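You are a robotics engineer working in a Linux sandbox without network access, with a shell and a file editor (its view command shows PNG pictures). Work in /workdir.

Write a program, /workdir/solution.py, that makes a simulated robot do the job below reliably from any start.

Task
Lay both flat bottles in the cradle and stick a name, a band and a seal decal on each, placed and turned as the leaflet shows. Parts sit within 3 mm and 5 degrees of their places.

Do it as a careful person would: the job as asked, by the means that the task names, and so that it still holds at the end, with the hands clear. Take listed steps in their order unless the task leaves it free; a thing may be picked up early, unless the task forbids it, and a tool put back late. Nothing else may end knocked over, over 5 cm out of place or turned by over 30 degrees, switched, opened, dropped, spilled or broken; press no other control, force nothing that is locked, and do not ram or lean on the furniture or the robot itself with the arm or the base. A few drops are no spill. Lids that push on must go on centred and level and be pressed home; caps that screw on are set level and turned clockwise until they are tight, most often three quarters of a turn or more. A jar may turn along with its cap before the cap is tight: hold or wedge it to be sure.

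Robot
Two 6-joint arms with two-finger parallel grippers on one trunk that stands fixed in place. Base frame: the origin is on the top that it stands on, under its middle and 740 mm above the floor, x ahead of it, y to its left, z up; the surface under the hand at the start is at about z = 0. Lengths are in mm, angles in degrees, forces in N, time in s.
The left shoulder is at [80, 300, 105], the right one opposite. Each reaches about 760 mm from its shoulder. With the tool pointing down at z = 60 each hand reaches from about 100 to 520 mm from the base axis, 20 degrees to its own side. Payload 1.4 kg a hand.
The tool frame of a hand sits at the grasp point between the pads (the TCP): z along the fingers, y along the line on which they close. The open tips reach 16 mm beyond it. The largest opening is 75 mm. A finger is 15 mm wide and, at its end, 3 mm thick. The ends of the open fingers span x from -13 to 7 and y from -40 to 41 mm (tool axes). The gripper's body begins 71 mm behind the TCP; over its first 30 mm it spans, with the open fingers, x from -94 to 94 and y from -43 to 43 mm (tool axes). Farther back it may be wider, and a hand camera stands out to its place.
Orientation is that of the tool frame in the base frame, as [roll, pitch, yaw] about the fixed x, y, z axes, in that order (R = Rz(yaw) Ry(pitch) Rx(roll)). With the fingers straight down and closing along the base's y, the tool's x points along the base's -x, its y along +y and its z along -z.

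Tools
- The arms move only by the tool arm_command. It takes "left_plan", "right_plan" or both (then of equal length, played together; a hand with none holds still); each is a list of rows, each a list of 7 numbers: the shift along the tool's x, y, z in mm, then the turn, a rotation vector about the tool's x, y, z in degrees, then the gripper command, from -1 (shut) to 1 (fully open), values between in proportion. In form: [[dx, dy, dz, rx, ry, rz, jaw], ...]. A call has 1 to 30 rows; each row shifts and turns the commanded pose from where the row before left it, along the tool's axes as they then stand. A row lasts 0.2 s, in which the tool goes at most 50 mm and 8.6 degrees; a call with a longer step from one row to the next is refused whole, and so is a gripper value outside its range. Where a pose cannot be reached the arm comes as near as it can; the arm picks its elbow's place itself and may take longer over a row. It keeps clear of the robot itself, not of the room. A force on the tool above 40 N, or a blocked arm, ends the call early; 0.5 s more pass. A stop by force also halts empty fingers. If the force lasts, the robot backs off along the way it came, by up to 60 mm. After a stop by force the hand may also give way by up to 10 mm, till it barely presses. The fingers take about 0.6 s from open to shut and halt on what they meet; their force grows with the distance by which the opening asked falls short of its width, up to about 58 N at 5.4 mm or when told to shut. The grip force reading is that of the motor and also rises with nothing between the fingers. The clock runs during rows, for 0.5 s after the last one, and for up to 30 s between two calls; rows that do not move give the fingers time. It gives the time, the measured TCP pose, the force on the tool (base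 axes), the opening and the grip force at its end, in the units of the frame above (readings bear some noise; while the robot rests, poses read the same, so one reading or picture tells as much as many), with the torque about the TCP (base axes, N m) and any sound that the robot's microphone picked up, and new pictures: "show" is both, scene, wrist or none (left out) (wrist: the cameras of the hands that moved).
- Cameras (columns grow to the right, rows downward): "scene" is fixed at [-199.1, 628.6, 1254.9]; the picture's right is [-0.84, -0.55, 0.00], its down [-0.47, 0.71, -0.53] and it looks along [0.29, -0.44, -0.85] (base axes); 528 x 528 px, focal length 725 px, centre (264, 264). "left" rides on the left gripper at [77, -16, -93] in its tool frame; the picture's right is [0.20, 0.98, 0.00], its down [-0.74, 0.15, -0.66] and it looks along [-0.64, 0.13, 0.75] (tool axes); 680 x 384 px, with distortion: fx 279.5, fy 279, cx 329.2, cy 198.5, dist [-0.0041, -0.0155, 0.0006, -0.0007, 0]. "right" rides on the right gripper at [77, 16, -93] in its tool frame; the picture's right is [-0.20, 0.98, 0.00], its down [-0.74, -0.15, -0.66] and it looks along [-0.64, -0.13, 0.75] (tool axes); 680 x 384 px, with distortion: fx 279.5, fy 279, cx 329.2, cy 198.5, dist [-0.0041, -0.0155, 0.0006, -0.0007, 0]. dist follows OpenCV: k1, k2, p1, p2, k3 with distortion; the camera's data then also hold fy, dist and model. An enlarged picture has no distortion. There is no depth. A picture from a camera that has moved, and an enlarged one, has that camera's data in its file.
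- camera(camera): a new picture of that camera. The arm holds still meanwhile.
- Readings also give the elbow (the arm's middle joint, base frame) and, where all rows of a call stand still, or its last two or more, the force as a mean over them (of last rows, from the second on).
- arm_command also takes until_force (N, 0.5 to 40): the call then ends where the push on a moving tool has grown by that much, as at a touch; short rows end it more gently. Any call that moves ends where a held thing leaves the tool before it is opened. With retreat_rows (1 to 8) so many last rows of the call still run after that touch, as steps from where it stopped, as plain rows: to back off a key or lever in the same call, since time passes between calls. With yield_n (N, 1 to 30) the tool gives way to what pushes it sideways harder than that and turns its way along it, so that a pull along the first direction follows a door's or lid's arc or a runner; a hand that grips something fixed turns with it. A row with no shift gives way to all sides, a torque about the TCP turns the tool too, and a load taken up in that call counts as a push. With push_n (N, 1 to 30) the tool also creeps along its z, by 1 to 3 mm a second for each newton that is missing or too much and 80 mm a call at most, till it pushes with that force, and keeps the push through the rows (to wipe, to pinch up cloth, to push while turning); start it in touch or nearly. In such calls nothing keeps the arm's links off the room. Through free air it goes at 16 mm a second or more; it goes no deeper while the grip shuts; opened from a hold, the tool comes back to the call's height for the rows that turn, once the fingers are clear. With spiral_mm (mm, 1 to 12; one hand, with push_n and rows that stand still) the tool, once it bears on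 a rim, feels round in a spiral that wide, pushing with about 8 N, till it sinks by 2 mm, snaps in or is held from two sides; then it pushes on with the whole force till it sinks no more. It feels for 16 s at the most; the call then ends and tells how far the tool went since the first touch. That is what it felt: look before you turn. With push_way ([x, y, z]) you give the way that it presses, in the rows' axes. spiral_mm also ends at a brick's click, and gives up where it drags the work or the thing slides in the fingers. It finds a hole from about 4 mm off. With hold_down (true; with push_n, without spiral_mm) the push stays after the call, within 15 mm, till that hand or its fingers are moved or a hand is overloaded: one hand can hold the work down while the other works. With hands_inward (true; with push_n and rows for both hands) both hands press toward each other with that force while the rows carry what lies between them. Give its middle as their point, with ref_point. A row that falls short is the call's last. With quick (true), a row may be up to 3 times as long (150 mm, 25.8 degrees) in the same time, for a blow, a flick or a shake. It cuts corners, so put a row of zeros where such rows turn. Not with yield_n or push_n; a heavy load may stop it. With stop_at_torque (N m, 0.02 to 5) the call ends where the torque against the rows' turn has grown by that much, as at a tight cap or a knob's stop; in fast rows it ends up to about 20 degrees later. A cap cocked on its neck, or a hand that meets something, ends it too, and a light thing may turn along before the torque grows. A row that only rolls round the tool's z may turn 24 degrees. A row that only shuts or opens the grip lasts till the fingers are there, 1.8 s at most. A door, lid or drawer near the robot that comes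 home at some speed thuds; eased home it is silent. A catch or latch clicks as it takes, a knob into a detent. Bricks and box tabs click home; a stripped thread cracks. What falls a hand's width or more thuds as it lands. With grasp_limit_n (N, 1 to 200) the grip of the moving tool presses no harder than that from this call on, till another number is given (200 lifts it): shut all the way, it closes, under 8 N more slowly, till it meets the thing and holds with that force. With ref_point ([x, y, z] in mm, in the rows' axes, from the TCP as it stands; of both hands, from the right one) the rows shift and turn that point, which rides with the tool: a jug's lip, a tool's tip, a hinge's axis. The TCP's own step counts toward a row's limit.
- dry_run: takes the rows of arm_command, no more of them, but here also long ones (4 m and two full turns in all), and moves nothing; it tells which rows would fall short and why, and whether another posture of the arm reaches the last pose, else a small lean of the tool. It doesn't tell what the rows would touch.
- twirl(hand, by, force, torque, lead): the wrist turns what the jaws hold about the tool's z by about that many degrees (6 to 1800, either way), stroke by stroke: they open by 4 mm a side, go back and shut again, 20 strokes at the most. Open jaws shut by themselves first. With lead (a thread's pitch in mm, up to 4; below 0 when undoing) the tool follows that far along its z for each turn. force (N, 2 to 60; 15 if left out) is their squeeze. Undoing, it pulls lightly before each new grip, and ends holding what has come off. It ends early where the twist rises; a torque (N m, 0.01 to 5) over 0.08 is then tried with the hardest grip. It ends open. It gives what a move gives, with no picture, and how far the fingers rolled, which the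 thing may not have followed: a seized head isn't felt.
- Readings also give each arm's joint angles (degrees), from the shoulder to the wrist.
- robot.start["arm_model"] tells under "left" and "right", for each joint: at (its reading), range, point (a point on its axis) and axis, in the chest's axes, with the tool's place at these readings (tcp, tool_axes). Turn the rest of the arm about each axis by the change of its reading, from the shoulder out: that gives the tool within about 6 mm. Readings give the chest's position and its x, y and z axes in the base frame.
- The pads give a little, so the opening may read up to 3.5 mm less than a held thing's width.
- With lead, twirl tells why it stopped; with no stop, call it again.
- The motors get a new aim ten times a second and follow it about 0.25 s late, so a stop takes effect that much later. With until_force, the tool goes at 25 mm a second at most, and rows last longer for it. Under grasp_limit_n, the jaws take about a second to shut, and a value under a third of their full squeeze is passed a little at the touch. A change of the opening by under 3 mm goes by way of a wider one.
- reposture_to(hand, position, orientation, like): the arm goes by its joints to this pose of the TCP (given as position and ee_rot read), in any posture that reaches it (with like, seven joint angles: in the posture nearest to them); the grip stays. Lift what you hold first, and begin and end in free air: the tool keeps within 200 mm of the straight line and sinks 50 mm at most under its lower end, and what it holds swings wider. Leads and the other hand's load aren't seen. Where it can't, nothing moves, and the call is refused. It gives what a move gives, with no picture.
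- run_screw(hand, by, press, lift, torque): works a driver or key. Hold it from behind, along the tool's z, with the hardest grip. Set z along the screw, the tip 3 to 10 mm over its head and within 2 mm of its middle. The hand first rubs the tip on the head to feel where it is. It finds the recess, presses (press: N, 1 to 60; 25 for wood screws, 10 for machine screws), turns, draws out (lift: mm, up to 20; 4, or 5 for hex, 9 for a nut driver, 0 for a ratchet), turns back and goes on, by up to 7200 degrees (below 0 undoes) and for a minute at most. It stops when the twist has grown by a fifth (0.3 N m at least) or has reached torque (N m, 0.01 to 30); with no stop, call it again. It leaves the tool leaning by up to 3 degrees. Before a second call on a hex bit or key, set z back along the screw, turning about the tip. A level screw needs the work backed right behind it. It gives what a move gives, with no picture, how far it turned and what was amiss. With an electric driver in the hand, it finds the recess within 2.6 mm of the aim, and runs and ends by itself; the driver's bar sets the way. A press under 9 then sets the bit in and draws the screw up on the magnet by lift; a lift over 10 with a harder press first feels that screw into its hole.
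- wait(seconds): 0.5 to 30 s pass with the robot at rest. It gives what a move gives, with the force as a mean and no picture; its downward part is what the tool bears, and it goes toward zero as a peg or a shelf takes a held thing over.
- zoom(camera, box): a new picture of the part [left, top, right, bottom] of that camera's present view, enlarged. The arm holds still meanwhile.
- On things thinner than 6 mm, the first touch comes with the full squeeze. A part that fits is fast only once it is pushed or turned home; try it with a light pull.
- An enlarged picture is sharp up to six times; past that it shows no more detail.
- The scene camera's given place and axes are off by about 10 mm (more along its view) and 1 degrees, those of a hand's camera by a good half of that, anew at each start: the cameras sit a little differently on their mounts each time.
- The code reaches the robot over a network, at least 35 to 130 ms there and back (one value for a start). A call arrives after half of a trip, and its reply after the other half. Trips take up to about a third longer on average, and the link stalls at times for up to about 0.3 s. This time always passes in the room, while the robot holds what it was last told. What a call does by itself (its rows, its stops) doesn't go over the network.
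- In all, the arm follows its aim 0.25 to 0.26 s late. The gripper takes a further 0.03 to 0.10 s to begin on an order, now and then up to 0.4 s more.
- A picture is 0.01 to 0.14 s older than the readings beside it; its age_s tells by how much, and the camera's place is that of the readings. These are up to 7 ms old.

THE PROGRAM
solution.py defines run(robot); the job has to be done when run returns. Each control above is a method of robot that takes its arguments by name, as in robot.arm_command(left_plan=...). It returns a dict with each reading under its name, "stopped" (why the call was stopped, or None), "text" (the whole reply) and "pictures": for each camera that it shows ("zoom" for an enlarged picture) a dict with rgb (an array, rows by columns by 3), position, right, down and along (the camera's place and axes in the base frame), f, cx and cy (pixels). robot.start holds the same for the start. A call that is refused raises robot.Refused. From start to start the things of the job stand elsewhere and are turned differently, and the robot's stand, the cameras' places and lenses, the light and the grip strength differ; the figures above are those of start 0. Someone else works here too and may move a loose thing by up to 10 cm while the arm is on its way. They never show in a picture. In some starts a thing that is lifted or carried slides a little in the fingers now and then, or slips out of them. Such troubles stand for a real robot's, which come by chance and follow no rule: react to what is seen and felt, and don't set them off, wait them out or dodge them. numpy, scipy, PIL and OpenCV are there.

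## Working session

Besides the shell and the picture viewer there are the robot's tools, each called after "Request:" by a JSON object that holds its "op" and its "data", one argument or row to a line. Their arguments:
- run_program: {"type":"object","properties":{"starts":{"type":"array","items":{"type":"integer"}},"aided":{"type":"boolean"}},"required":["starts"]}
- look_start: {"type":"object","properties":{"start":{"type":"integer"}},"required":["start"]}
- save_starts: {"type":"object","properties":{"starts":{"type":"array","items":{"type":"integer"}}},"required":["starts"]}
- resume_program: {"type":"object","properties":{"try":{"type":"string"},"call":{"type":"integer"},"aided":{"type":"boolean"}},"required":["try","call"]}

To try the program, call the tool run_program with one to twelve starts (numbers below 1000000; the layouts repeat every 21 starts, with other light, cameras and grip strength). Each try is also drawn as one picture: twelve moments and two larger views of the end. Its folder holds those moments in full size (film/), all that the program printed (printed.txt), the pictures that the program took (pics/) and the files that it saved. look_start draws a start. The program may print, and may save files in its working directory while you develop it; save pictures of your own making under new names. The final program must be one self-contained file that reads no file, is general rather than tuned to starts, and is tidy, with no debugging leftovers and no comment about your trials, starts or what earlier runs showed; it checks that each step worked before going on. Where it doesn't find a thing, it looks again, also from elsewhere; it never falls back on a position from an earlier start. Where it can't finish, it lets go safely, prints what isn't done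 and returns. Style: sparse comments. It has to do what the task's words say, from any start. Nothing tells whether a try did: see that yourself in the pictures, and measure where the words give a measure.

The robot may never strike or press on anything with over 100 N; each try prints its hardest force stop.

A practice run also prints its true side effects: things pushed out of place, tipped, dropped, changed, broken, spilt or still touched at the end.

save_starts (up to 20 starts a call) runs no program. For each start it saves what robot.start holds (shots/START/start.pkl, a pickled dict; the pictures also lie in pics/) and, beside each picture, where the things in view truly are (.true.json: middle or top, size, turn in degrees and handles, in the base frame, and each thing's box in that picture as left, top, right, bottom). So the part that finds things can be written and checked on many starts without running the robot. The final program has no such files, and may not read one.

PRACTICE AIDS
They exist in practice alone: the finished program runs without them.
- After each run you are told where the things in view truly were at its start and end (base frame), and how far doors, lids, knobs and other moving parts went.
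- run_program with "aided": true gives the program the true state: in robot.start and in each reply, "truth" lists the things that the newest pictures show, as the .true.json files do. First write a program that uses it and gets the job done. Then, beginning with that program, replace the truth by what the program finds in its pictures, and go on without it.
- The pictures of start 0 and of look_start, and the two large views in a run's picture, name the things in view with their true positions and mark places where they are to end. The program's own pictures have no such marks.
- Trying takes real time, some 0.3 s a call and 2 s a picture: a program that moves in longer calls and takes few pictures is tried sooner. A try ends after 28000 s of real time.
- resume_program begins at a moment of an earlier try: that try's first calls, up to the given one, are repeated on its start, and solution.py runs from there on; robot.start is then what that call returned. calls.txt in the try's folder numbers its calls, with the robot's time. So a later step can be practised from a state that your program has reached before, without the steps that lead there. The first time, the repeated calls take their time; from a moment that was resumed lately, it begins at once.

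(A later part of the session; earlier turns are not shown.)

```bash
cd /workdir; cat dev/eyes.py dev/plan.py
```

```text
# ---------------------------------------------------------------- looking

class Eyes(Arms):
    """Finds the things and keeps the belief up to date."""

    def __init__(self, robot):
        super().__init__(robot)
        self.slots = {(kind, side): (side, flat_pose(*d.on_feeder, 0, LINER_Z + 0.3))
                      for kind, d in DECALS.items() for side in SIDE}
        self.holding, self.leaflet, self.rng = {}, None, np.random.default_rng(0)

    def things(self, h=None):
        return [k for k in THINGS + [("held", h)] if k in self.belief.known]

    def solids(self, key):
        if key == CRADLE:
            return cradle_solids([side for side in SIDE if not self.belief.rest.get(("bottle", side))])
        if key[0] == "feeder":
            return feeder_solids(key, self.stock(key[1]))
        return [Solid(key, BOTTLE, "red", 18, 16 if key[0] == "bottle" and self.belief.rest[key] else -1)]

    def stock(self, side):
        return [(kind, T) for (kind, _), (feeder, T) in self.slots.items() if feeder == side]

    def seat(self, side):
        return self.belief.thing(CRADLE) @ pose(None, (SEAT_X, SIDE[side] * BED_Y, SEAT_Z))

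    def body(self, h):
        return arm_balls(h, self.q(h), hand_balls(h, self.opening(h)))

    def shoot(self, h, points=None):
        """A picture from a hand's camera; an enlarged one of the points, if there are any."""
        if points is None:
            picture = self.robot.camera(camera=h)["pictures"][h]
        else:
            lens = self.lens[h]
            uv = lens.pixel(apply(inv(self.tool(h) @ self.belief.mount(h)), points))
            size = lens.size * np.clip((np.ptp(uv, axis=0) / lens.size).max(), 0.25, 0.9)
            corner = np.clip((uv.min(0) + uv.max(0) - size) / 2, 0, lens.size - size)
            picture = self.robot.zoom(camera=h, box=[int(v) for v in (*corner, *(corner + size))])["pictures"]["zoom"]
        view = View(picture, self.stance(h))
        view.balls = np.r_[MAST, self.body(OTHER[h]), self.body(h)[:12]]
        return self.prepare(view)

    def prepare(self, view):
        h = view.stance.hand
        view.mask = finger_mask(view, self.belief.mount(h), view.stance.gap)
        view.screens = [(key, b) for key in self.things(h) for b in screens_of(key)]
        return view

    def accept(self, fit):
        self.belief.x, self.belief.P = fit.x, fit.P

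    def find_fingers(self, views):
        """The camera's place on the hand, from the fingers' outline against the brighter backgrounds."""
        h, view = views[0].stance.hand, copy.copy(views[0])
        grey = np.sort([v.rgb.mean(2) for v in views], 0)[-2].astype(np.float32)
        view.maps = {"dark": -cv2.GaussianBlur(np.minimum(grey, np.median(grey[:190])), (0, 0), 0.6)}
        fit = self.belief.fit(view, finger_solids(h, view.stance.gap))
        good, tried = fit.hits.get(("fingers", h), (0, 1))
        note("fingers", h, good, tried, fit.x[self.belief.at[h, "mount"]])
        if good > 0.7 * tried:
            self.accept(fit)
        return good > 0.7 * tried

    def update(self, view, keys=None):
        """Fits the known things to a picture. Gives those that were confirmed and those that were missed."""
        keys, missed = self.things(view.stance.hand) if keys is None else keys, set()
        for key in keys:
            self.belief.loosen(key, 0.04)
        while keys:
            fit = self.belief.fit(view, [s for key in keys for s in self.solids(key)])
            share = {key: good / tried for key, (good, tried) in fit.hits.items() if tried >= 12}
            note("  fit", {k: v.tolist() for k, v in fit.hits.items()}, round(fit.surprise, 1))
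            if not share:
                break
            worst = min(share, key=share.get)
            if share[worst] > 0.3 and fit.surprise < 45:
                if sum(good for good, _ in fit.hits.values()) < 25:
                    break
                self.accept(fit)
                return {key for key, (good, _) in fit.hits.items() if good >= 25}, missed
            keys = [key for key in share if key != worst]
            missed.add(worst)
        return set(), missed

    def region(self, key):
        x, y = PLAN[..., 0], PLAN[..., 1]
        region = (x > 40) & (x < 460)
        if key != CRADLE:
            middle = self.belief.thing(CRADLE)[1, 3] if CRADLE in self.belief.known else 0.0
            region &= SIDE[key[1]] * (y - middle) > 20
        for other in self.things():
            if other != key and other[0] == key[0]:
                region &= np.linalg.norm(PLAN - self.belief.thing(other)[:2, 3], axis=2) > 70
        return region

    def guesses(self, view, key):
        """Places (x, y, yaw, level) where a thing may be, going by the colours in a picture."""
        z, parts = pattern(key[0], self.stock(key[-1]))
        plan = plan_view(view, self.belief.camera(view), z)
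        yaws = range(-180, 180, 5) if key[0] == "feeder" and len(parts) > 2 else range(-90, 90, 5)
        score, (x, y, yaw) = best_match([plan], parts, yaws, self.region(key))
        places = [(x, y, yaw, 0.0)] if score > 0.55 else []
        if key[0] == "bottle" and places:
            places.append((*((x, y) - 26 * rot("z", yaw)[:2, 0]), wrap(yaw + 180), 0.0))
        if key[0] == "bottle" and CRADLE in self.belief.known:
            seat = self.seat(key[1])
            places.append((*seat[:2, 3], yaw_of(seat), SEAT_Z))
        return places

    def detect(self, view, key):
        """Looks for a thing anywhere in the picture, and takes it into the belief if its edges bear that out."""
        before, best = self.belief, (0.55, self.belief)
        view.screens = [s for s in view.screens if s[0] != key]
        for *place, level in self.guesses(view, key):
            self.belief = copy.deepcopy(before)
            self.belief.set(key, (3.5, 3.5, 2.5), place)
            self.belief.rest[key] = level
            if not level:
                self.belief.attach(view, key)
            fit = self.belief.fit(view, self.solids(key))
            good, tried = fit.hits.get(key, (0, 1))
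            share = good / tried - 0.06 * (key[0] == "bottle" and abs(place[2]) > 90)
            note("  detect", key, np.array(place), level, good, tried, fit.x[self.belief.at[key]])
            if good >= 40 and share > best[0]:
                self.accept(fit)
                best = share, self.belief
        self.belief = best[1]
        self.prepare(view)

    def find_leaflet(self, views):
        z, parts = pattern("leaflet")
        plans = [plan_view(v, self.belief.camera(v), z) for v in views]
        score, place = best_match(plans, parts, range(-30, 31, 3), PLAN[..., 0] > 300)
        note("leaflet", round(score, 2), place)
        self.leaflet = flat_pose(*place) if score > 0.4 else None


# ---------------------------------------------------------------- choosing grips

Pinch = namedtuple("Pinch", "hand flip skew pick lay")
Grasp = namedtuple("Grasp", "hand flip lean along")
PARK = np.array([-50, -15, 85, 70, 90, 0.0])
HOVER, DEPTH, BITE = 42.0, 7.0, 13.5
FINGER_EDGES = np.array([(x, y, z) for z in range(16, -36, -6) for y in (0, 2 + (16 - z) * 0.17)
                         for x in (6, -7 - (16 - z) * 0.6 - max(-6 - z, 0) * 0.3)])


def patch(T, a, b, z=30.0):
    return apply(T, [(i * a, j * b, z) for i in np.linspace(-1, 1, 5) for j in np.linspace(-1, 1, 5)])


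def parked_balls(hand):
    return arm_balls(hand, PARK, hand_balls(hand, 75))


def finger_points(gap):
    return np.concatenate([(FINGER_EDGES + (0, gap / 2, 0)) * (1, s, 1) for s in (1, -1)])


def pinch_pose(frame, pinch, pitch, x, z, gap):
    """Tool pose with the lower finger's tip at (x, z) of a frame whose x runs along the decal, away from the hand."""
    R = rot("y", pitch) @ np.array([[0, 0, 1], [1, 0, 0], [0, 1, 0]]) @ rot("y", pinch.skew) @ rot("z", 180 * pinch.flip)
    return frame @ pose(R, (x, 0, z) + rot("y", pitch)[:, 2] * gap / 2 - R @ TIP)


def fold_frame(T, kind):
    """From a decal's middle to the line along which its pinched flap folds up."""
    return T @ pose(None, (DECALS[kind].flap - DECALS[kind].length / 2, 0, 0))


def ray(pitch):
    return np.array([-math.cos(math.radians(pitch)), math.sin(math.radians(pitch))])


def pinch_depth(kind, pitch, skew):
    """Opening for the scoop, and how far the flap's end reaches past the middle of the fingertips."""
    flap, (back, up), corner = DECALS[kind].flap, ray(pitch), 6 * abs(math.sin(math.radians(skew)))
    depth = min(DEPTH, flap - 3.5 - corner, (-2 * flap * math.sin(math.radians(pitch - 10)) * back - 2) / up - corner)
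    return ((depth + corner) * up + 2) / -back, depth


def scoop_path(kind, pitch, skew):
    """Openings, and places of the lower fingertip from behind the flap's end until the flap is ready to be pinched.

    The jaws shut in bites, each from the last place, since one long stroke would shove the decal along. They meet
    a little above the fold, so that they lift it instead of driving it into the liner."""
    flap, (gap, depth) = DECALS[kind].flap, pinch_depth(kind, pitch, skew)
    gaps = np.linspace(gap, 0, math.ceil(gap / BITE) + 1)
    raised = pitch - math.degrees(math.asin((gaps[-2] / 2 - 1.5) / flap))
    way = [flap * ray(raised * t) - depth * ray(pitch) for t in np.linspace(0, 1, 5)]
    return gaps, [way[0] - (6, 0), *way]


def fold_path(kind, pitch, stand):
    """Places of the fingertips from where the held decal lies flat up to where only its far end touches.

    From the third on, the decal is too steep for its glue to take."""
    third, way = DECALS[kind].flap, [stand * ray(pitch)]
    for far, drag in zip((0, *np.linspace(18, pitch, 4)), (0, 0, 1.5, 3.5, 6)):
        way.append((2 * third + drag, 0) + third * (ray(far) + ray((pitch + 2 * far) / 3)) + way[0])
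    return way


def skim_height(pitch, skew):
    """Height of the lower fingertip's inner edge as the finger just clears a surface."""
    back, up = ray(pitch)
    return 0.3 - 2 * back + 6 * abs(math.sin(math.radians(skew))) * up


class Planner(Eyes):
    """Knows the room and chooses how to hold things."""

    def boxes(self, without=None):
        thing, here, out = self.belief.thing, np.eye(4), []
        out.append(box(here, (480, -700, 0), (700, 700, 72)))
        if self.leaflet is None:
            out.append(box(pose(rot("y", 27), (345, 0, 0)), (0, -420, -20), (100, 420, 300)))
        else:
            out.append(box(self.leaflet @ pose(rot("y", 27)), (0, -214, -20), (100, 214, 300)))
        if any(key not in self.belief.known and key != without for key in THINGS):
            out.append(box(here, (60, -600, 0), (480, 600, 78)))
        for key in self.things():
            if key == CRADLE:
                out.append(box(thing(key), (-96, -112, 0), (92, 112, BED_Z)))
                out.append(box(thing(key), (138, -60, 0), (162, 60, 56)))
                out += [box(thing(key), (x0, -112, 0), (x1, 112, 44)) for x0, x1 in ((-93, -62), (30, 80))]
            elif key == without:
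                continue
            elif key[0] == "feeder":
                out.append(box(thing(key), (FEEDER_EDGE, -66, 0), (41, 66, LINER_Z)))
                out += [box(self.on_feeder(decal), (-DECALS[decal[0]].length / 2, -11, -1), (0, 11, 0.5))
                        for decal, (side, _) in self.slots.items() if side == key[1] and decal != without]
            else:
                out.append(box(thing(key), (-87, -29, 0), (87, 29, BOTTLE_TOP)))
        return out

    def space(self, h, gap=None, without=None, other=None):
        tool = hand_balls(h, self.gap[h] if gap is None else gap)
        if h in self.holding:
            tool, without = np.r_[self.holding[h][1], tool], self.holding[h][0]
        other = self.body(OTHER[h]) + (0, 0, 0, 15) if other is None else other
        B = self.belief
        return Space(h, self.boxes(without), other, tool, B.base(h, B.x), B.bias(self.stance(h), B.x))

    def on_feeder(self, decal):
        side, T = self.slots[decal]
        return self.belief.thing(("feeder", side)) @ T

    def on_bottle(self, decal):
        d = DECALS[decal[0]]
        return self.belief.thing(("bottle", decal[1])) @ flat_pose(d.along, 0, d.turn, BOTTLE_TOP + 0.15)

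    def strain(self, h, steps, without=None):
        """How awkward the worst of some (pose, gap) is for the arm: 0 if easy, None if out of the question."""
        parked, worst, spaces = parked_balls(OTHER[h]), 0.0, {}
        qs = [self.belief.joints(h, T) for T, _ in steps]
        if min(map(joint_room, qs)) < 1.8:
            return None
        for q, (T, gap) in zip(qs, steps):
            if gap not in spaces:
                spaces[gap] = self.space(h, gap, without, parked)
            room, robot = spaces[gap].room_gaps(q)[:-N_TIP].min(), spaces[gap].robot_gaps(q).min()
            fingers = spaces[gap].distance(apply(T, finger_points(gap))).min()
            if room < 6 or robot < 11 or fingers < 0.4:
                return None
            worst = max(worst, max(20 - room, 0) + max(28 - robot, 0) + 2 * max(8 - joint_room(q), 0))
        return worst

    def best_pitch(self, decal, pinch, place, picking, limit=np.inf):
        """The least awkward pitch at which to take a decal from a place or to lay it there, and its cost."""
        kind, best = decal[0], (limit, None)
        for pitch in sorted(range(30, DECALS[kind].steepest + 1 if picking else 91, 5), key=lambda p: abs(p - 48)):
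            price, (gap, depth) = 0.02 * (pitch - 48) ** 2, pinch_depth(kind, pitch, pinch.skew)
            flap = DECALS[kind].flap
            stand = flap - pinch_depth(kind, 50, pinch.skew)[1]
            flat = stand * ray(pitch)
            if picking:
                way = scoop_path(kind, pitch, pinch.skew)[1]
                tips = [(tip, gap) for tip in (way[0] + 22 * ray(pitch), way[0], way[1], way[-1])]
                tips += [(flat, 0), (flat + (0, DECALS[kind].length * 0.8), 0)]
                price += 4 * max(6 - depth - 3 * abs(math.sin(math.radians(pinch.skew))), 0) ** 2
                price += 15 * (pitch == DECALS[kind].steepest)
            else:
                skim = (-flap - 4, skim_height(pitch, pinch.skew))
                tips = [(flat, 0), (fold_path(kind, pitch, stand)[-1] + (0, 20), 0), (skim, 12)]
            if price < best[0] and (depth > 1 or not picking):
                steps = [(pinch_pose(fold_frame(place, kind), pinch, pitch, *tip, gap), gap) for tip, gap in tips]
                strain = self.strain(pinch.hand, steps, decal)
                if strain is not None and price + strain < best[0]:
                    best = price + strain, pitch
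        return best

    def supposing(self, key, T, question, *arguments):
        """The answer to a question if a thing stood at T."""
        i = self.belief.at[key]
        kept, self.belief.x[i] = self.belief.x[i], (*T[:2, 3], yaw_of(T))
        answer = question(*arguments)
        self.belief.x[i] = kept
        return answer

    def ways_to_lay(self, decal):
        """Pinches that would do at the bottle with the decal's feeder out of the way, and the least they cost."""
        options, feeder = [], ("feeder", self.slots[decal][0])
        for h, flip, skew in itertools.product(SIDE, (0, 1), range(-45, 46, 15)):
            pinch, extra = Pinch(h, flip, skew, 0, 0), 0.35 * abs(skew) + 3 * (h != decal[1])
            cost, pitch = self.supposing(feeder, flat_pose(-999, 0, 0), self.best_pitch, decal, pinch,
                                         self.on_bottle(decal), False)
            if pitch is not None:
                options.append((cost + extra, extra, pinch))
        return sorted(options)

    def choose_pinch(self, decal, lays, limit=np.inf):
        best = (limit, None)
        for least, extra, pinch in lays:
            cost, pick = self.best_pitch(decal, pinch, self.on_feeder(decal), True, best[0] - least)
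            if pick is not None:
                more, lay = self.best_pitch(decal, pinch, self.on_bottle(decal), False, best[0] - cost - extra)
                if lay is not None:
                    best = cost + more + extra, pinch._replace(pick=pick, lay=lay)
        return best

    def grasp_pose(self, bottle, grasp):
        R = rot("y", 180 + grasp.lean) @ rot("z", 180 * grasp.flip)
        return bottle @ pose(R, (grasp.along, 0, 22.5))

    def grasp_strain(self, key, bottle, grasp):
        T = self.grasp_pose(bottle, grasp)
        return self.strain(grasp.hand, [(T, 75), (shifted(T, z=HOVER), 75)], key)

    def choose_grasp(self, key, goal):
        options = []
        for h, flip, lean, along in itertools.product(SIDE, (0, 1), range(-36, 37, 9), (-10, -30, 8)):
            grasp = Grasp(h, flip, lean, along)
            cost = 0.25 * abs(lean) + 0.5 * abs(along + 10) + 4 * flip + 3 * (h != key[1])
            for place in (self.belief.thing(key), goal):
                strain = self.grasp_strain(key, place, grasp)
                if strain is None:
                    break
                cost += strain
            else:
                options.append((cost, grasp))
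        return sorted(options)

    def viewpoint(self, h, points, dist, steep=50, away=(), busy=()):
        """Joints from which the hand's camera has the points in sight, if possible not from the places `away`.

        The other arm is parked or else `busy`, filling these sets of balls in turn; the picture is due at the first."""
        mount, lens, middle, options = self.belief.mount(h), self.lens[h], points.mean(0), []
        mask, now, rng = finger_mask(lens, mount, self.gap[h], 4), self.q(h), self.rng
        for _ in range(6000 if busy else 3000):
            tilt, far = rng.uniform(0, steep), rng.uniform(0.85, 1.5 if busy else 1.3)
            D = rot("z", rng.uniform(0, 360)) @ rot("y", 180 - tilt)
            R = D @ rot("z", rng.uniform(0, 360)) @ rot("x", rng.uniform(-25, 8)) @ rot("y", rng.uniform(-22, 22))
            C = pose(R, middle - D[:, 2] * far * dist)
            q = inverse(h, C @ inv(mount))
            if joint_room(q) > 4:
                uv = lens.pixel(apply(inv(C), points))
                seen = lens.inside(uv, 12) & (sample(mask, uv) < 0.5)
                if busy:
                    seen &= ~behind_balls(points - C[:3, 3], busy[0] - (*C[:3, 3], 0))
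                crowd = sum(max(0.0, 1 - np.linalg.norm(C[:3, 3] - p) / (0.6 * dist)) for p in away)
                effort = 0.7 * tilt + 0.1 * np.abs(q - now).max() + 40 * abs(far - 1) + 80 * crowd
                options.append(((400 if busy else 150) * (1 - seen.mean()) + effort, C))
        space = self.space(h, other=np.concatenate(busy) + (0, 0, 0, 22) if busy else parked_balls(OTHER[h]))
        for cost, C in sorted(options, key=lambda o: o[0]):
            q = self.belief.joints(h, C @ inv(mount))
            if joint_room(q) > 3 and space.clearance(q) > 24:
                return cost, h, q
        return np.inf, h, None

    def lookout(self, decal, h, poses, away):
        """Joints from which the free hand sees the bottle and the decal's far part while hand h lays it."""
        d, tool = DECALS[decal[0]], hand_balls(h, 6)
        busy = [arm_balls(h, self.belief.joints(h, T), tool) for T in poses]
        part = patch(self.on_bottle(decal) @ pose(None, (d.flap / 2 + 4, 0, 0)), d.flap - 4, 11, 0)
        return self.viewpoint(OTHER[h], np.r_[part, part, self.extent(("bottle", decal[1]))], 200, 55, away, busy)

    def extent(self, key):
        size = {"cradle": (85, 100, BED_Z), "feeder": (55, 66, LINER_Z), "bottle": (92, 34, BOTTLE_TOP)}[key[0]]
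        return patch(self.belief.thing(key), *size)
```

```bash
cd /workdir; cat dev/scout.py dev/bottles.py dev/feeders.py
```

```text
# ---------------------------------------------------------------- going about and looking round

def area(x, y, a=130, b=130):
    return patch(flat_pose(x, y, 0), a, b)


class Scout(Planner):
    """Moves the arms through the room, one at a time, and finds the things."""

    def travel(self, h, goal, alone=True):
        if alone:
            self.park(OTHER[h])
        if h in self.adrift:
            self.cmd[h] = self.q(h)
        for margin in (22.0, 12.0):
            way = self.space(h).path(self.cmd[h], goal, margin)
            if way is not None:
                if not self.follow(h, way):
                    raise Trouble("the %s arm was stopped on its way" % h)
                return
        raise Trouble("there is no free way for the %s arm" % h)

    def travel_to(self, h, T):
        q = self.belief.joints(h, T)
        if joint_room(q) < 0.5:
            raise Trouble("a pose is out of reach")
        self.travel(h, q)

    def park(self, h):
        if np.abs(self.q(h) - PARK).max() > 5:
            self.travel(h, PARK, False)

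    def look_at(self, points, dist, hands=SIDE, steep=50, away=()):
        options = [self.viewpoint(h, points, dist, steep, away) for h in hands]
        _, h, q = min(options, key=lambda o: o[0] + 15 * (np.abs(self.q(o[1]) - PARK).max() < 5))
        if q is None:
            raise Trouble("there is no place to look from")
        self.travel(h, q)
        return self.shoot(h)

    def scan(self, view, keys=THINGS):
        self.update(self.prepare(view))
        for key in keys:
            if key not in self.belief.known:
                self.detect(view, key)

    def replay(self, views):
        for view in views:
            self.belief.moved(view.stance.hand, 90)
            self.scan(view)

    def survey(self):
        for h in SIDE:
            self.follow(h, [self.cmd[h], np.array([self.cmd[h][0], -12, 93, 83, 90, 0])])
            self.park(h)
        views = {}
        for h, s in SIDE.items():
            areas = [area(160, 470 * s, 110, 70), area(280, 380 * s), area(250, 200 * s), area(230, 30 * s, 150)]
            views[h] = [self.look_at(points, 330, [h]) for points in areas]
            while not self.find_fingers(views[h]):
                if len(views[h]) > 7:
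                    raise Trouble("the %s fingers can't be made out" % h)
                views[h].append(self.look_at(area(280, self.rng.uniform(100, 450) * s, 60, 60), 260, [h]))
            self.replay(views[h][::-1])
        self.find_leaflet(views["left"] + views["right"])
        for key in THINGS:
            if key not in self.belief.known:
                self.search(key)
        for h in ("right", "left"):
            places = []
            for _ in range(2):
                views[h].append(self.look_at(self.extent(CRADLE), 230, [h], away=places))
                self.update(views[h][-1])
                places.append(views[h][-1].told[:3, 3])
        self.belief.doubt(0.08)
        for h in ("right", "left"):
            self.find_fingers(views[h])
            self.replay(views[h])

    def search(self, key, near=None):
        self.belief.forget(key)
        s = SIDE.get(key[-1], 0)
        areas = [area(270, 350 * s), area(160, 470 * s, 110, 90), area(240, 180 * s), area(340, 480 * s), area(200, 40 * s)]
        places = []
        for points in ([] if near is None else [area(*near)]) + areas * 2:
            view = self.look_at(points, 330, away=places)
            self.scan(view, [key])
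            if key in self.belief.known:
                return view
            places.append(view.told[:3, 3])
        raise Trouble("the %s can't be found" % " ".join(key[::-1]))

    def locate(self, key, hands=SIDE, away=()):
        """Takes a close look at a thing, and looks for it anew if it isn't where it was."""
        for _ in range(3):
            if key not in self.belief.known:
                self.search(key)
            view = self.look_at(self.extent(key), 200, hands, 40, away)
            if self.confirm(view, key):
                return view
            away = [*away, view.told[:3, 3]]
            if key not in self.belief.known:
                self.search(key, self.belief.thing(key)[:2, 3])
        raise Trouble("the %s can't be made out" % " ".join(key[::-1]))

    def confirm(self, view, key):
        found, missed = self.update(view)
        if key in missed and key != CRADLE:
            self.belief.forget(key)
            self.detect(view, key)
        return key in found

    def expect(self, h, key):
        """A look on the way to a thing. A thing that has moved ends the step; a poor view of it doesn't."""
        view, before = self.shoot(h), self.belief.thing(key)
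        if key in self.update(view)[1]:
            self.detect(view, key)
            if np.any(np.array(apart(before, self.belief.thing(key))) > 5):
                raise Trouble("the %s has moved" % key[0])
            return False
        return True


# ---------------------------------------------------------------- the bottles

BOTTLE_BALLS = np.array([(x, y, 17, 19) for x in range(-72, 60, 22) for y in (-13, 13)] + [(75, 0, 17, 16)], float)


class Loader(Scout):
    """Lays the bottles in the cradle."""

    def seat_error(self, side):
        D = inv(self.seat(side)) @ self.belief.thing(("bottle", side))
        return np.r_[D[:3, 3], yaw_of(D)]

    def seated(self, side, slack=1.0):
        self.locate(("bottle", side))
        note("seat error", side, self.seat_error(side))
        return (np.abs(self.seat_error(side)) < np.array([1.6, 2, 1, 2]) * slack).all()

    def load(self, side):
        key = ("bottle", side)
        for attempt in range(7):
            try:
                if self.seated(side, 1 + attempt / 12):
                    return
                options = self.choose_grasp(key, self.seat(side))
                if not options:
                    raise Trouble("no grasp fits")
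                grasp, source = options[0][1], self.belief.thing(key)
                note("grasp", options[0])
                try:
                    self.take_bottle(key, grasp)
                    self.put_bottle(key, grasp.hand, lambda: self.seat(side), self.check_hold)
                except Trouble as trouble:
                    note("TROUBLE", trouble)
                    if grasp.hand in self.holding and self.opening(grasp.hand) > 50:
                        self.put_bottle(key, grasp.hand, lambda: source, lambda h: None)
                    raise
            except Trouble as trouble:
                note("TROUBLE", trouble)
                self.free_hands()
        raise Trouble("it won't lie in the cradle")

    def take_bottle(self, key, grasp):
        h, held = grasp.hand, ("held", grasp.hand)

        def goal(z=0.0):
            return shifted(self.grasp_pose(self.belief.thing(key), grasp), z=z)

        self.park(OTHER[h])
        self.grip(h, 75)
        self.travel_to(h, goal(HOVER))
        for height in (HOVER, HOVER, 0):
            self.reach(h, goal(height), 6, 1.5, 3)
            if not self.confirm(self.shoot(h), key):
                raise Trouble("the bottle isn't where it was")
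        if self.reach(h, goal(), 4, 1.5, 4) > 4:
            raise Trouble("the hand doesn't get down to the bottle")
        self.grip(h, 0, grasp_limit_n=200)
        if not 52 < self.opening(h) < 61:
            raise Trouble("the bottle wasn't grasped")
        seen, aimed = inv(self.tool(h)) @ self.belief.thing(key), inv(self.grasp_pose(np.eye(4), grasp))
        x, _, z = (inv(aimed) @ seen)[:3, 3]
        self.belief.rest[held] = aimed @ pose(None, (x, 0, z))
        self.belief.set(held, (1.5, 0.4, 1.5, 0.6, 1.5, 0.6))
        self.belief.rest[key] = 0.0
        self.belief.forget(key)
        self.holding[h] = key, np.c_[apply(self.belief.thing(held), BOTTLE_BALLS[:, :3]), BOTTLE_BALLS[:, 3]]
        if not self.glide(h, [shifted(self.tool(h), z=HOVER)], 8):
            raise Trouble("the bottle couldn't be lifted")
        self.check_hold(h)

    def check_hold(self, h):
        """Looks where the bottle sits in the fingers, and where the hand is."""
        view, held = self.shoot(h), ("held", h)
        for slide in (0.5, 4, 10):
            if self.opening(h) < 50:
                break
            self.belief.loosen(held, (slide, 0.05, slide, 0.05, slide, 0.05))
            if held in self.update(view)[0]:
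                note("held", self.belief.x[self.belief.at[held]])
                self.holding[h][1][:, :3] = apply(self.belief.thing(held), BOTTLE_BALLS[:, :3])
                return
        raise Trouble("the bottle isn't held as it should be")

    def put_bottle(self, key, h, place, check):
        held = ("held", h)

        def goal(x, z):
            return place() @ pose(None, (x, 0, z)) @ inv(self.belief.thing(held))

        self.travel_to(h, goal(3, HOVER))
        for x, z, tol in ((3, HOVER - 10, 2), (3, 22, 0.9), (1, 3, 0.9)):
            check(h)
            self.reach(h, goal(x, z), 4, tol, 5)
        check(h)
        self.reach(h, goal(0, 0), 2, 0.8, 5)
        B, T = self.belief, self.tool(h) @ self.belief.thing(held)
        self.grip(h, 75)
        del self.holding[h]
        B.forget(held)
        B.set(key, (1.5, 1.5, 1), (T[0, 3], T[1, 3], yaw_of(T)))
        B.rest[key] = float(place()[2, 3])
        self.glide(h, [shifted(self.tool(h), z=HOVER)], 8)

    def free_hands(self):
        """Rises from wherever a step has failed; only a decal is kept hold of."""
        for h in SIDE:
            if h in self.holding and self.holding[h][0][0] == "bottle":
                self.grip(h, 75)
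                del self.holding[h]
                self.belief.forget(("held", h))
            for _ in range(6):
                if self.space(h).clearance(self.q(h)) > 15:
                    break
                try:
                    self.glide(h, [shifted(self.tool(h), z=12)], 6)
                except Trouble:
                    break


# ---------------------------------------------------------------- the feeders

Hold = namedtuple("Hold", "hand end tilt")
HOLDS = [Hold(h, end, tilt) for tilt in (55, 65, 45) for h in SIDE for end in (1, -1)]
FEEDER_FOOT = np.array([(x, y, 0) for x in np.linspace(-25, 39, 5) for y in np.linspace(-65, 65, 9)])
FEEDER_BRIM = np.array([(-62, y, 0) for y in (-45, -20, 5, 30, 55)] + [(-41, -66, 0), (-41, 66, 0)])
POSTS = np.array([(0, 0, 0, 45), (60, 300, 0, 55), (60, -300, 0, 55)])
# spots on a feeder's plain walls, their x pointing into it
WALL_SPOTS = [flat_pose(39.5, y, 180, 22) for y in (-50, 50)] + [
    flat_pose(x, 65 * end, -90 * end, 22) for x in (-12, 7, 26) for end in (1, -1)]
MOST_LAG = np.array([6, 6, 6, 22, 22, 14])


def hold_pose(feeder, hold, out=0.0, back=0.0):
    """The fingers reach round one end of a feeder's body, under the plate that juts out over it."""
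    depth, tilt = 34 - 0.3 * hold.tilt, math.radians(hold.tilt)
    height = min(40, 65 - (depth + 1) * math.tan(tilt) - 7 / math.cos(tilt))
    R = rot("z", -90 * hold.end) @ rot("y", 90 + hold.tilt) @ rot("z", 180)
    return feeder @ pose(R, (7, hold.end * (65 - depth + out), height) - R @ (TIP + (0, 0, back)))


def astray(T, home):
    """How far a thing is from its home, as a share of what still counts as in its place."""
    return max(np.divide(apart(T, home), (50, 30)))


def stages(start, goal):
    n = int(max(np.divide(apart(start, goal), (15, 8)))) + 1
    return [between(start, goal, k / n) for k in range(n + 1)]


def pushed(start, spot, slant, mm, radius=65.0):
    """Places through which a feeder goes as a fingertip pushes it at a spot, at a slant to the wall."""
    places, way = [start], spot[:3, :3] @ rot("z", slant)[:, 0]
    turn = np.cross(spot[:3, 3] - (7, 0, 0), way)[2] / radius ** 2
    for _ in range(int(mm / 8)):
        places.append(places[-1] @ flat_pose(*8 * way[:2], math.degrees(8 * turn)))
    return places


class Mover(Loader):
    """Slides a feeder to where its decals are in reach, and back again."""

    def __init__(self, robot):
        super().__init__(robot)
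        self.homes = {}

    def floor_gap(self, key, T):
        """How far a feeder at T keeps from all else on the table."""
        thing = self.belief.thing
        plots = [(thing(CRADLE), (-96, -112), (92, 112)), (thing(CRADLE), (135, -73), (165, 73))]
        plots += [(thing(CRADLE), (x - 13, -136), (x + 13, 136)) for x in (-60, 60)]
        plots += [(flat_pose(60, 300 * s, 0), (-40, -102), (40, 102)) for s in (1, -1)]
        plots.append((flat_pose(345, 0, 0), (0, -420), (300, 420)) if self.leaflet is None
                     else (self.leaflet, (-10, -218), (300, 218)))
        sizes = {"feeder": ((-62, -66), (41, 66)), "bottle": ((-87, -29), (87, 29))}
        plots += [(thing(other), *sizes[other[0]]) for other in self.things() if other not in (key, CRADLE)]
        gaps = [ball_gaps(np.c_[apply(T, FEEDER_BRIM), FEEDER_BRIM[:, 2]], POSTS).min()]
        for frame, low, high in plots:
            p = apply(inv(frame) @ T, FEEDER_FOOT)[:, :2]
            gaps.append(np.linalg.norm(np.maximum(np.maximum(low - p, p - high), 0), axis=1).min())
        return min(gaps)

    def free_way(self, key, places):
        need = np.clip(self.floor_gap(key, places[0]) - 3, 0.5, 6)
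        return all(self.floor_gap(key, T) > need for T in places[:0:-1])

    def choose_hold(self, key, places, limit=12.0):
        """The least awkward hold in which a hand can take a feeder through the places, and its cost."""
        best = (limit, None)
        for hold in HOLDS:
            steps = [(hold_pose(T, hold, *off), 75) for T in places for off in ((0, 0), (10, 40))]
            strain = self.strain(hold.hand, steps, key) if best[0] > 0 else None
            if strain is not None and strain < best[0]:
                best = strain, hold
        return best

    def lead(self, h, T, tries):
        """Drives a loaded arm to a true pose by leading it the more the farther it stays behind."""
        for _ in range(tries):
            q, miss = self.q(h), tip_error(self.tool(h), T)
            note("   lead", miss.round(1), (self.cmd[h] - q).round(1), self.reply[h + "_ft_force"])
            if np.linalg.norm(miss[:3]) < 4 and abs(miss[5]) < 3:
                break
            lag = np.clip(self.cmd[h] - q + np.clip(self.belief.joints(h, T) - q, -5, 5), -MOST_LAG, MOST_LAG)
            if not self.follow(h, [self.cmd[h], np.clip(q + lag, LIMITS[:, 0] + 1, LIMITS[:, 1] - 1)], 6):
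                raise Trouble("the feeder doesn't slide")

    def close_in(self, h, key, gap, poses):
        """Goes through tool poses given in a feeder's frame, with a look before each."""
        self.park(OTHER[h])
        self.grip(h, gap)
        self.travel_to(h, self.belief.thing(key) @ poses[0])
        for T in poses:
            if not self.expect(h, key) and T is poses[0]:
                raise Trouble("the feeder can't be made out")
            self.reach(h, self.belief.thing(key) @ T, 4, 1.5, 3)
        self.homes.setdefault(key, self.belief.thing(key))

    def convey(self, h, key, places, grip, lift):
        try:
            for T in places[1:]:
                self.lead(h, shifted(T @ grip, z=lift), 5 if T is places[-1] else 2)
        finally:
            self.ease(h)
            T = self.tool(h) @ inv(grip)
            self.belief.set(key, (5, 5, 5), (*T[:2, 3], yaw_of(T)))
            note("  conveyed", self.belief.x[self.belief.at[key]], truth(self, "feeder"))

    def drag(self, key, hold, goal):
        h, poses = hold.hand, [hold_pose(np.eye(4), hold, *off) for off in ((10, 40), (10, 0), (0, 0))]
        self.close_in(h, key, 75, poses)
        try:
            self.grip(h, 0, grasp_limit_n=200)
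            if not 60 < self.opening(h) < 71:
                raise Trouble("the feeder wasn't grasped")
            start = self.belief.thing(key)
            self.convey(h, key, stages(start, goal), inv(start) @ self.tool(h), 3)
        finally:
            self.grip(h, 75)
            self.glide(h, [self.tool(h) @ inv(poses[2]) @ T for T in poses[1::-1]], 5)

    def choose_touch(self, key, spot, places):
        """A hand, and its poses in the feeder's frame on the way to pushing at a spot."""
        options = []
        for h, roll, tilt in itertools.product(SIDE, (0, 90, -90, 45, -45), (14, 22)):
            R = rot("y", 180 - tilt) @ rot("z", 180 + roll)
            poses = [spot @ pose(R, off - R @ TIP) for off in ((-26, 0, 62), (-12, 0, 0), (-4, 0, 0))]
            strains = [self.supposing(key, T, self.strain, h, [(T @ P, 0) for P in poses[:2]]) for T in places]
            if None not in strains and max(strains) < 14:
                options.append((max(strains), len(options), h, poses))
        return min(options)[2:] if options else None

    def nudge(self, key):
        """Pushes a feeder that stands too near an arm's foot toward where that arm can get hold of it."""
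        start, hold = self.belief.thing(key), Hold(key[1], SIDE[key[1]], 65)
        space, plans = self.space(hold.hand, 75, key, parked_balls(OTHER[hold.hand])), []
        spots = [spot for spot in WALL_SPOTS if self.choose_touch(key, spot, [start])]

        def elbow_room(T):
            qs = [self.belief.joints(hold.hand, hold_pose(T, hold, *off)) for off in ((0, 0), (10, 40))]
            return min([32] + [space.robot_gaps(q).min() if joint_room(q) > -60 else -99 for q in qs])

        def pushes(T):
            ways = [(spot, pushed(T, spot, slant, mm)) for spot in spots for slant in (-25, 0, 25) for mm in (16, 32)]
            return [(spot, places) for spot, places in ways if self.free_way(key, places)]

        for spot, places in pushes(start):
            ends = [elbow_room(more[-1]) - len(more) - 3 for _, more in pushes(places[-1])]
            plans.append((max(ends + [elbow_room(places[-1])]) - len(places), spot, places))
        for gain, spot, places in sorted(plans, key=lambda p: -p[0]):
            touch = gain > elbow_room(start) - 5 and self.choose_touch(key, spot, places[-1:] + [start])
            if touch:
                h, poses = touch
                note("nudge", h, spot[:2, 3], gain, elbow_room(start), places[-1][:2, 3], yaw_of(places[-1]))
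                self.close_in(h, key, 0, poses[:2])
                self.convey(h, key, [self.belief.thing(key) @ inv(start) @ T for T in places], poses[2], 0)
                self.glide(h, [self.tool(h) @ inv(poses[2]) @ T for T in poses[1::-1]], 5)
                return
        raise Trouble("no hand can get at the feeder")

    def effort(self, lays, limit):
        """What it costs to take the decals from their feeder to the bottle; infinite beyond the limit."""
        total = sum(ways[0][0] for ways in lays.values())
        for decal, ways in lays.items():
            cost, pinch = self.choose_pinch(decal, ways, limit - total + ways[0][0])
            if pinch is None:
                return np.inf
            total += cost - ways[0][0]
        return total

    def better_place(self, key, lays, limit):
        start, goals, best = self.belief.thing(key), [], (limit, None, None)
        for x, y, yaw in itertools.product(range(210, 345, 20), range(-75, 76, 25), range(-36, 37, 12)):
            goal = flat_pose(x, start[1, 3] + y, yaw)
            goals.append((np.dot(apart(start, goal), (0.08, 0.12)), goal))
        for price, goal in sorted(goals, key=lambda g: g[0]):
            places = stages(start, goal)
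            if self.floor_gap(key, goal) > 12:
                cost = price + self.supposing(key, goal, self.effort, lays, best[0] - price)
                if cost < best[0] and self.free_way(key, places):
                    hold = self.choose_hold(key, [start, between(start, goal, 0.5), goal])[1]
                    if hold:
                        best = cost, hold, goal
        note("better place", best[0], best[1], best[2] is not None and (best[2][:2, 3], yaw_of(best[2])))
        return best[1:]

    def present(self, side):
        """Slides a feeder to a better place if its decals are out of reach or hard to get at."""
        key = ("feeder", side)
        lays = {decal: self.ways_to_lay(decal) for decal, (feeder, _) in self.slots.items() if feeder == side}
        if not all(lays.values()):
            raise Trouble("no hand can reach the bottle")
        for _ in range(8):
            self.locate(key)
            effort = self.effort(lays, 300)
            note("effort", side, effort, self.belief.x[self.belief.at[key]])
            if self.choose_hold(key, [self.belief.thing(key)], 4)[1]:
                hold, goal = self.better_place(key, lays, min(effort - 30, 250))
                if hold is None:
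                    return
                self.drag(key, hold, goal)
            elif effort == np.inf:
                self.nudge(key)
            else:
                return

    def put_back(self, key):
        """Slides a feeder back to where it stood, or as near to that as a hand can hold it. Tells if it is near."""
        home = self.homes[key]
        goals = [shifted(home @ flat_pose(0, 0, turn), x, y) for x in range(-30, 31, 6) for y in range(-30, 31, 10)
                 for turn in range(-20, 21, 5)]
        for left in range(4, -1, -1):
            self.locate(key)
            start = self.belief.thing(key)
            note("astray", key, astray(start, home))
            if astray(start, home) < 0.3 or not left:
                break
            for goal in sorted(goals, key=lambda T: astray(T, home) + 0.01 * sum(apart(T, home))):
                if astray(goal, home) < min(astray(start, home) - 0.15, 0.7):
                    hold = self.choose_hold(key, [start, between(start, goal, 0.5), goal], 4)[1]
                    if hold and self.free_way(key, stages(start, goal)):
                        self.drag(key, hold, goal)
                        break
            else:
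                break
        return astray(start, home) < 0.9
```

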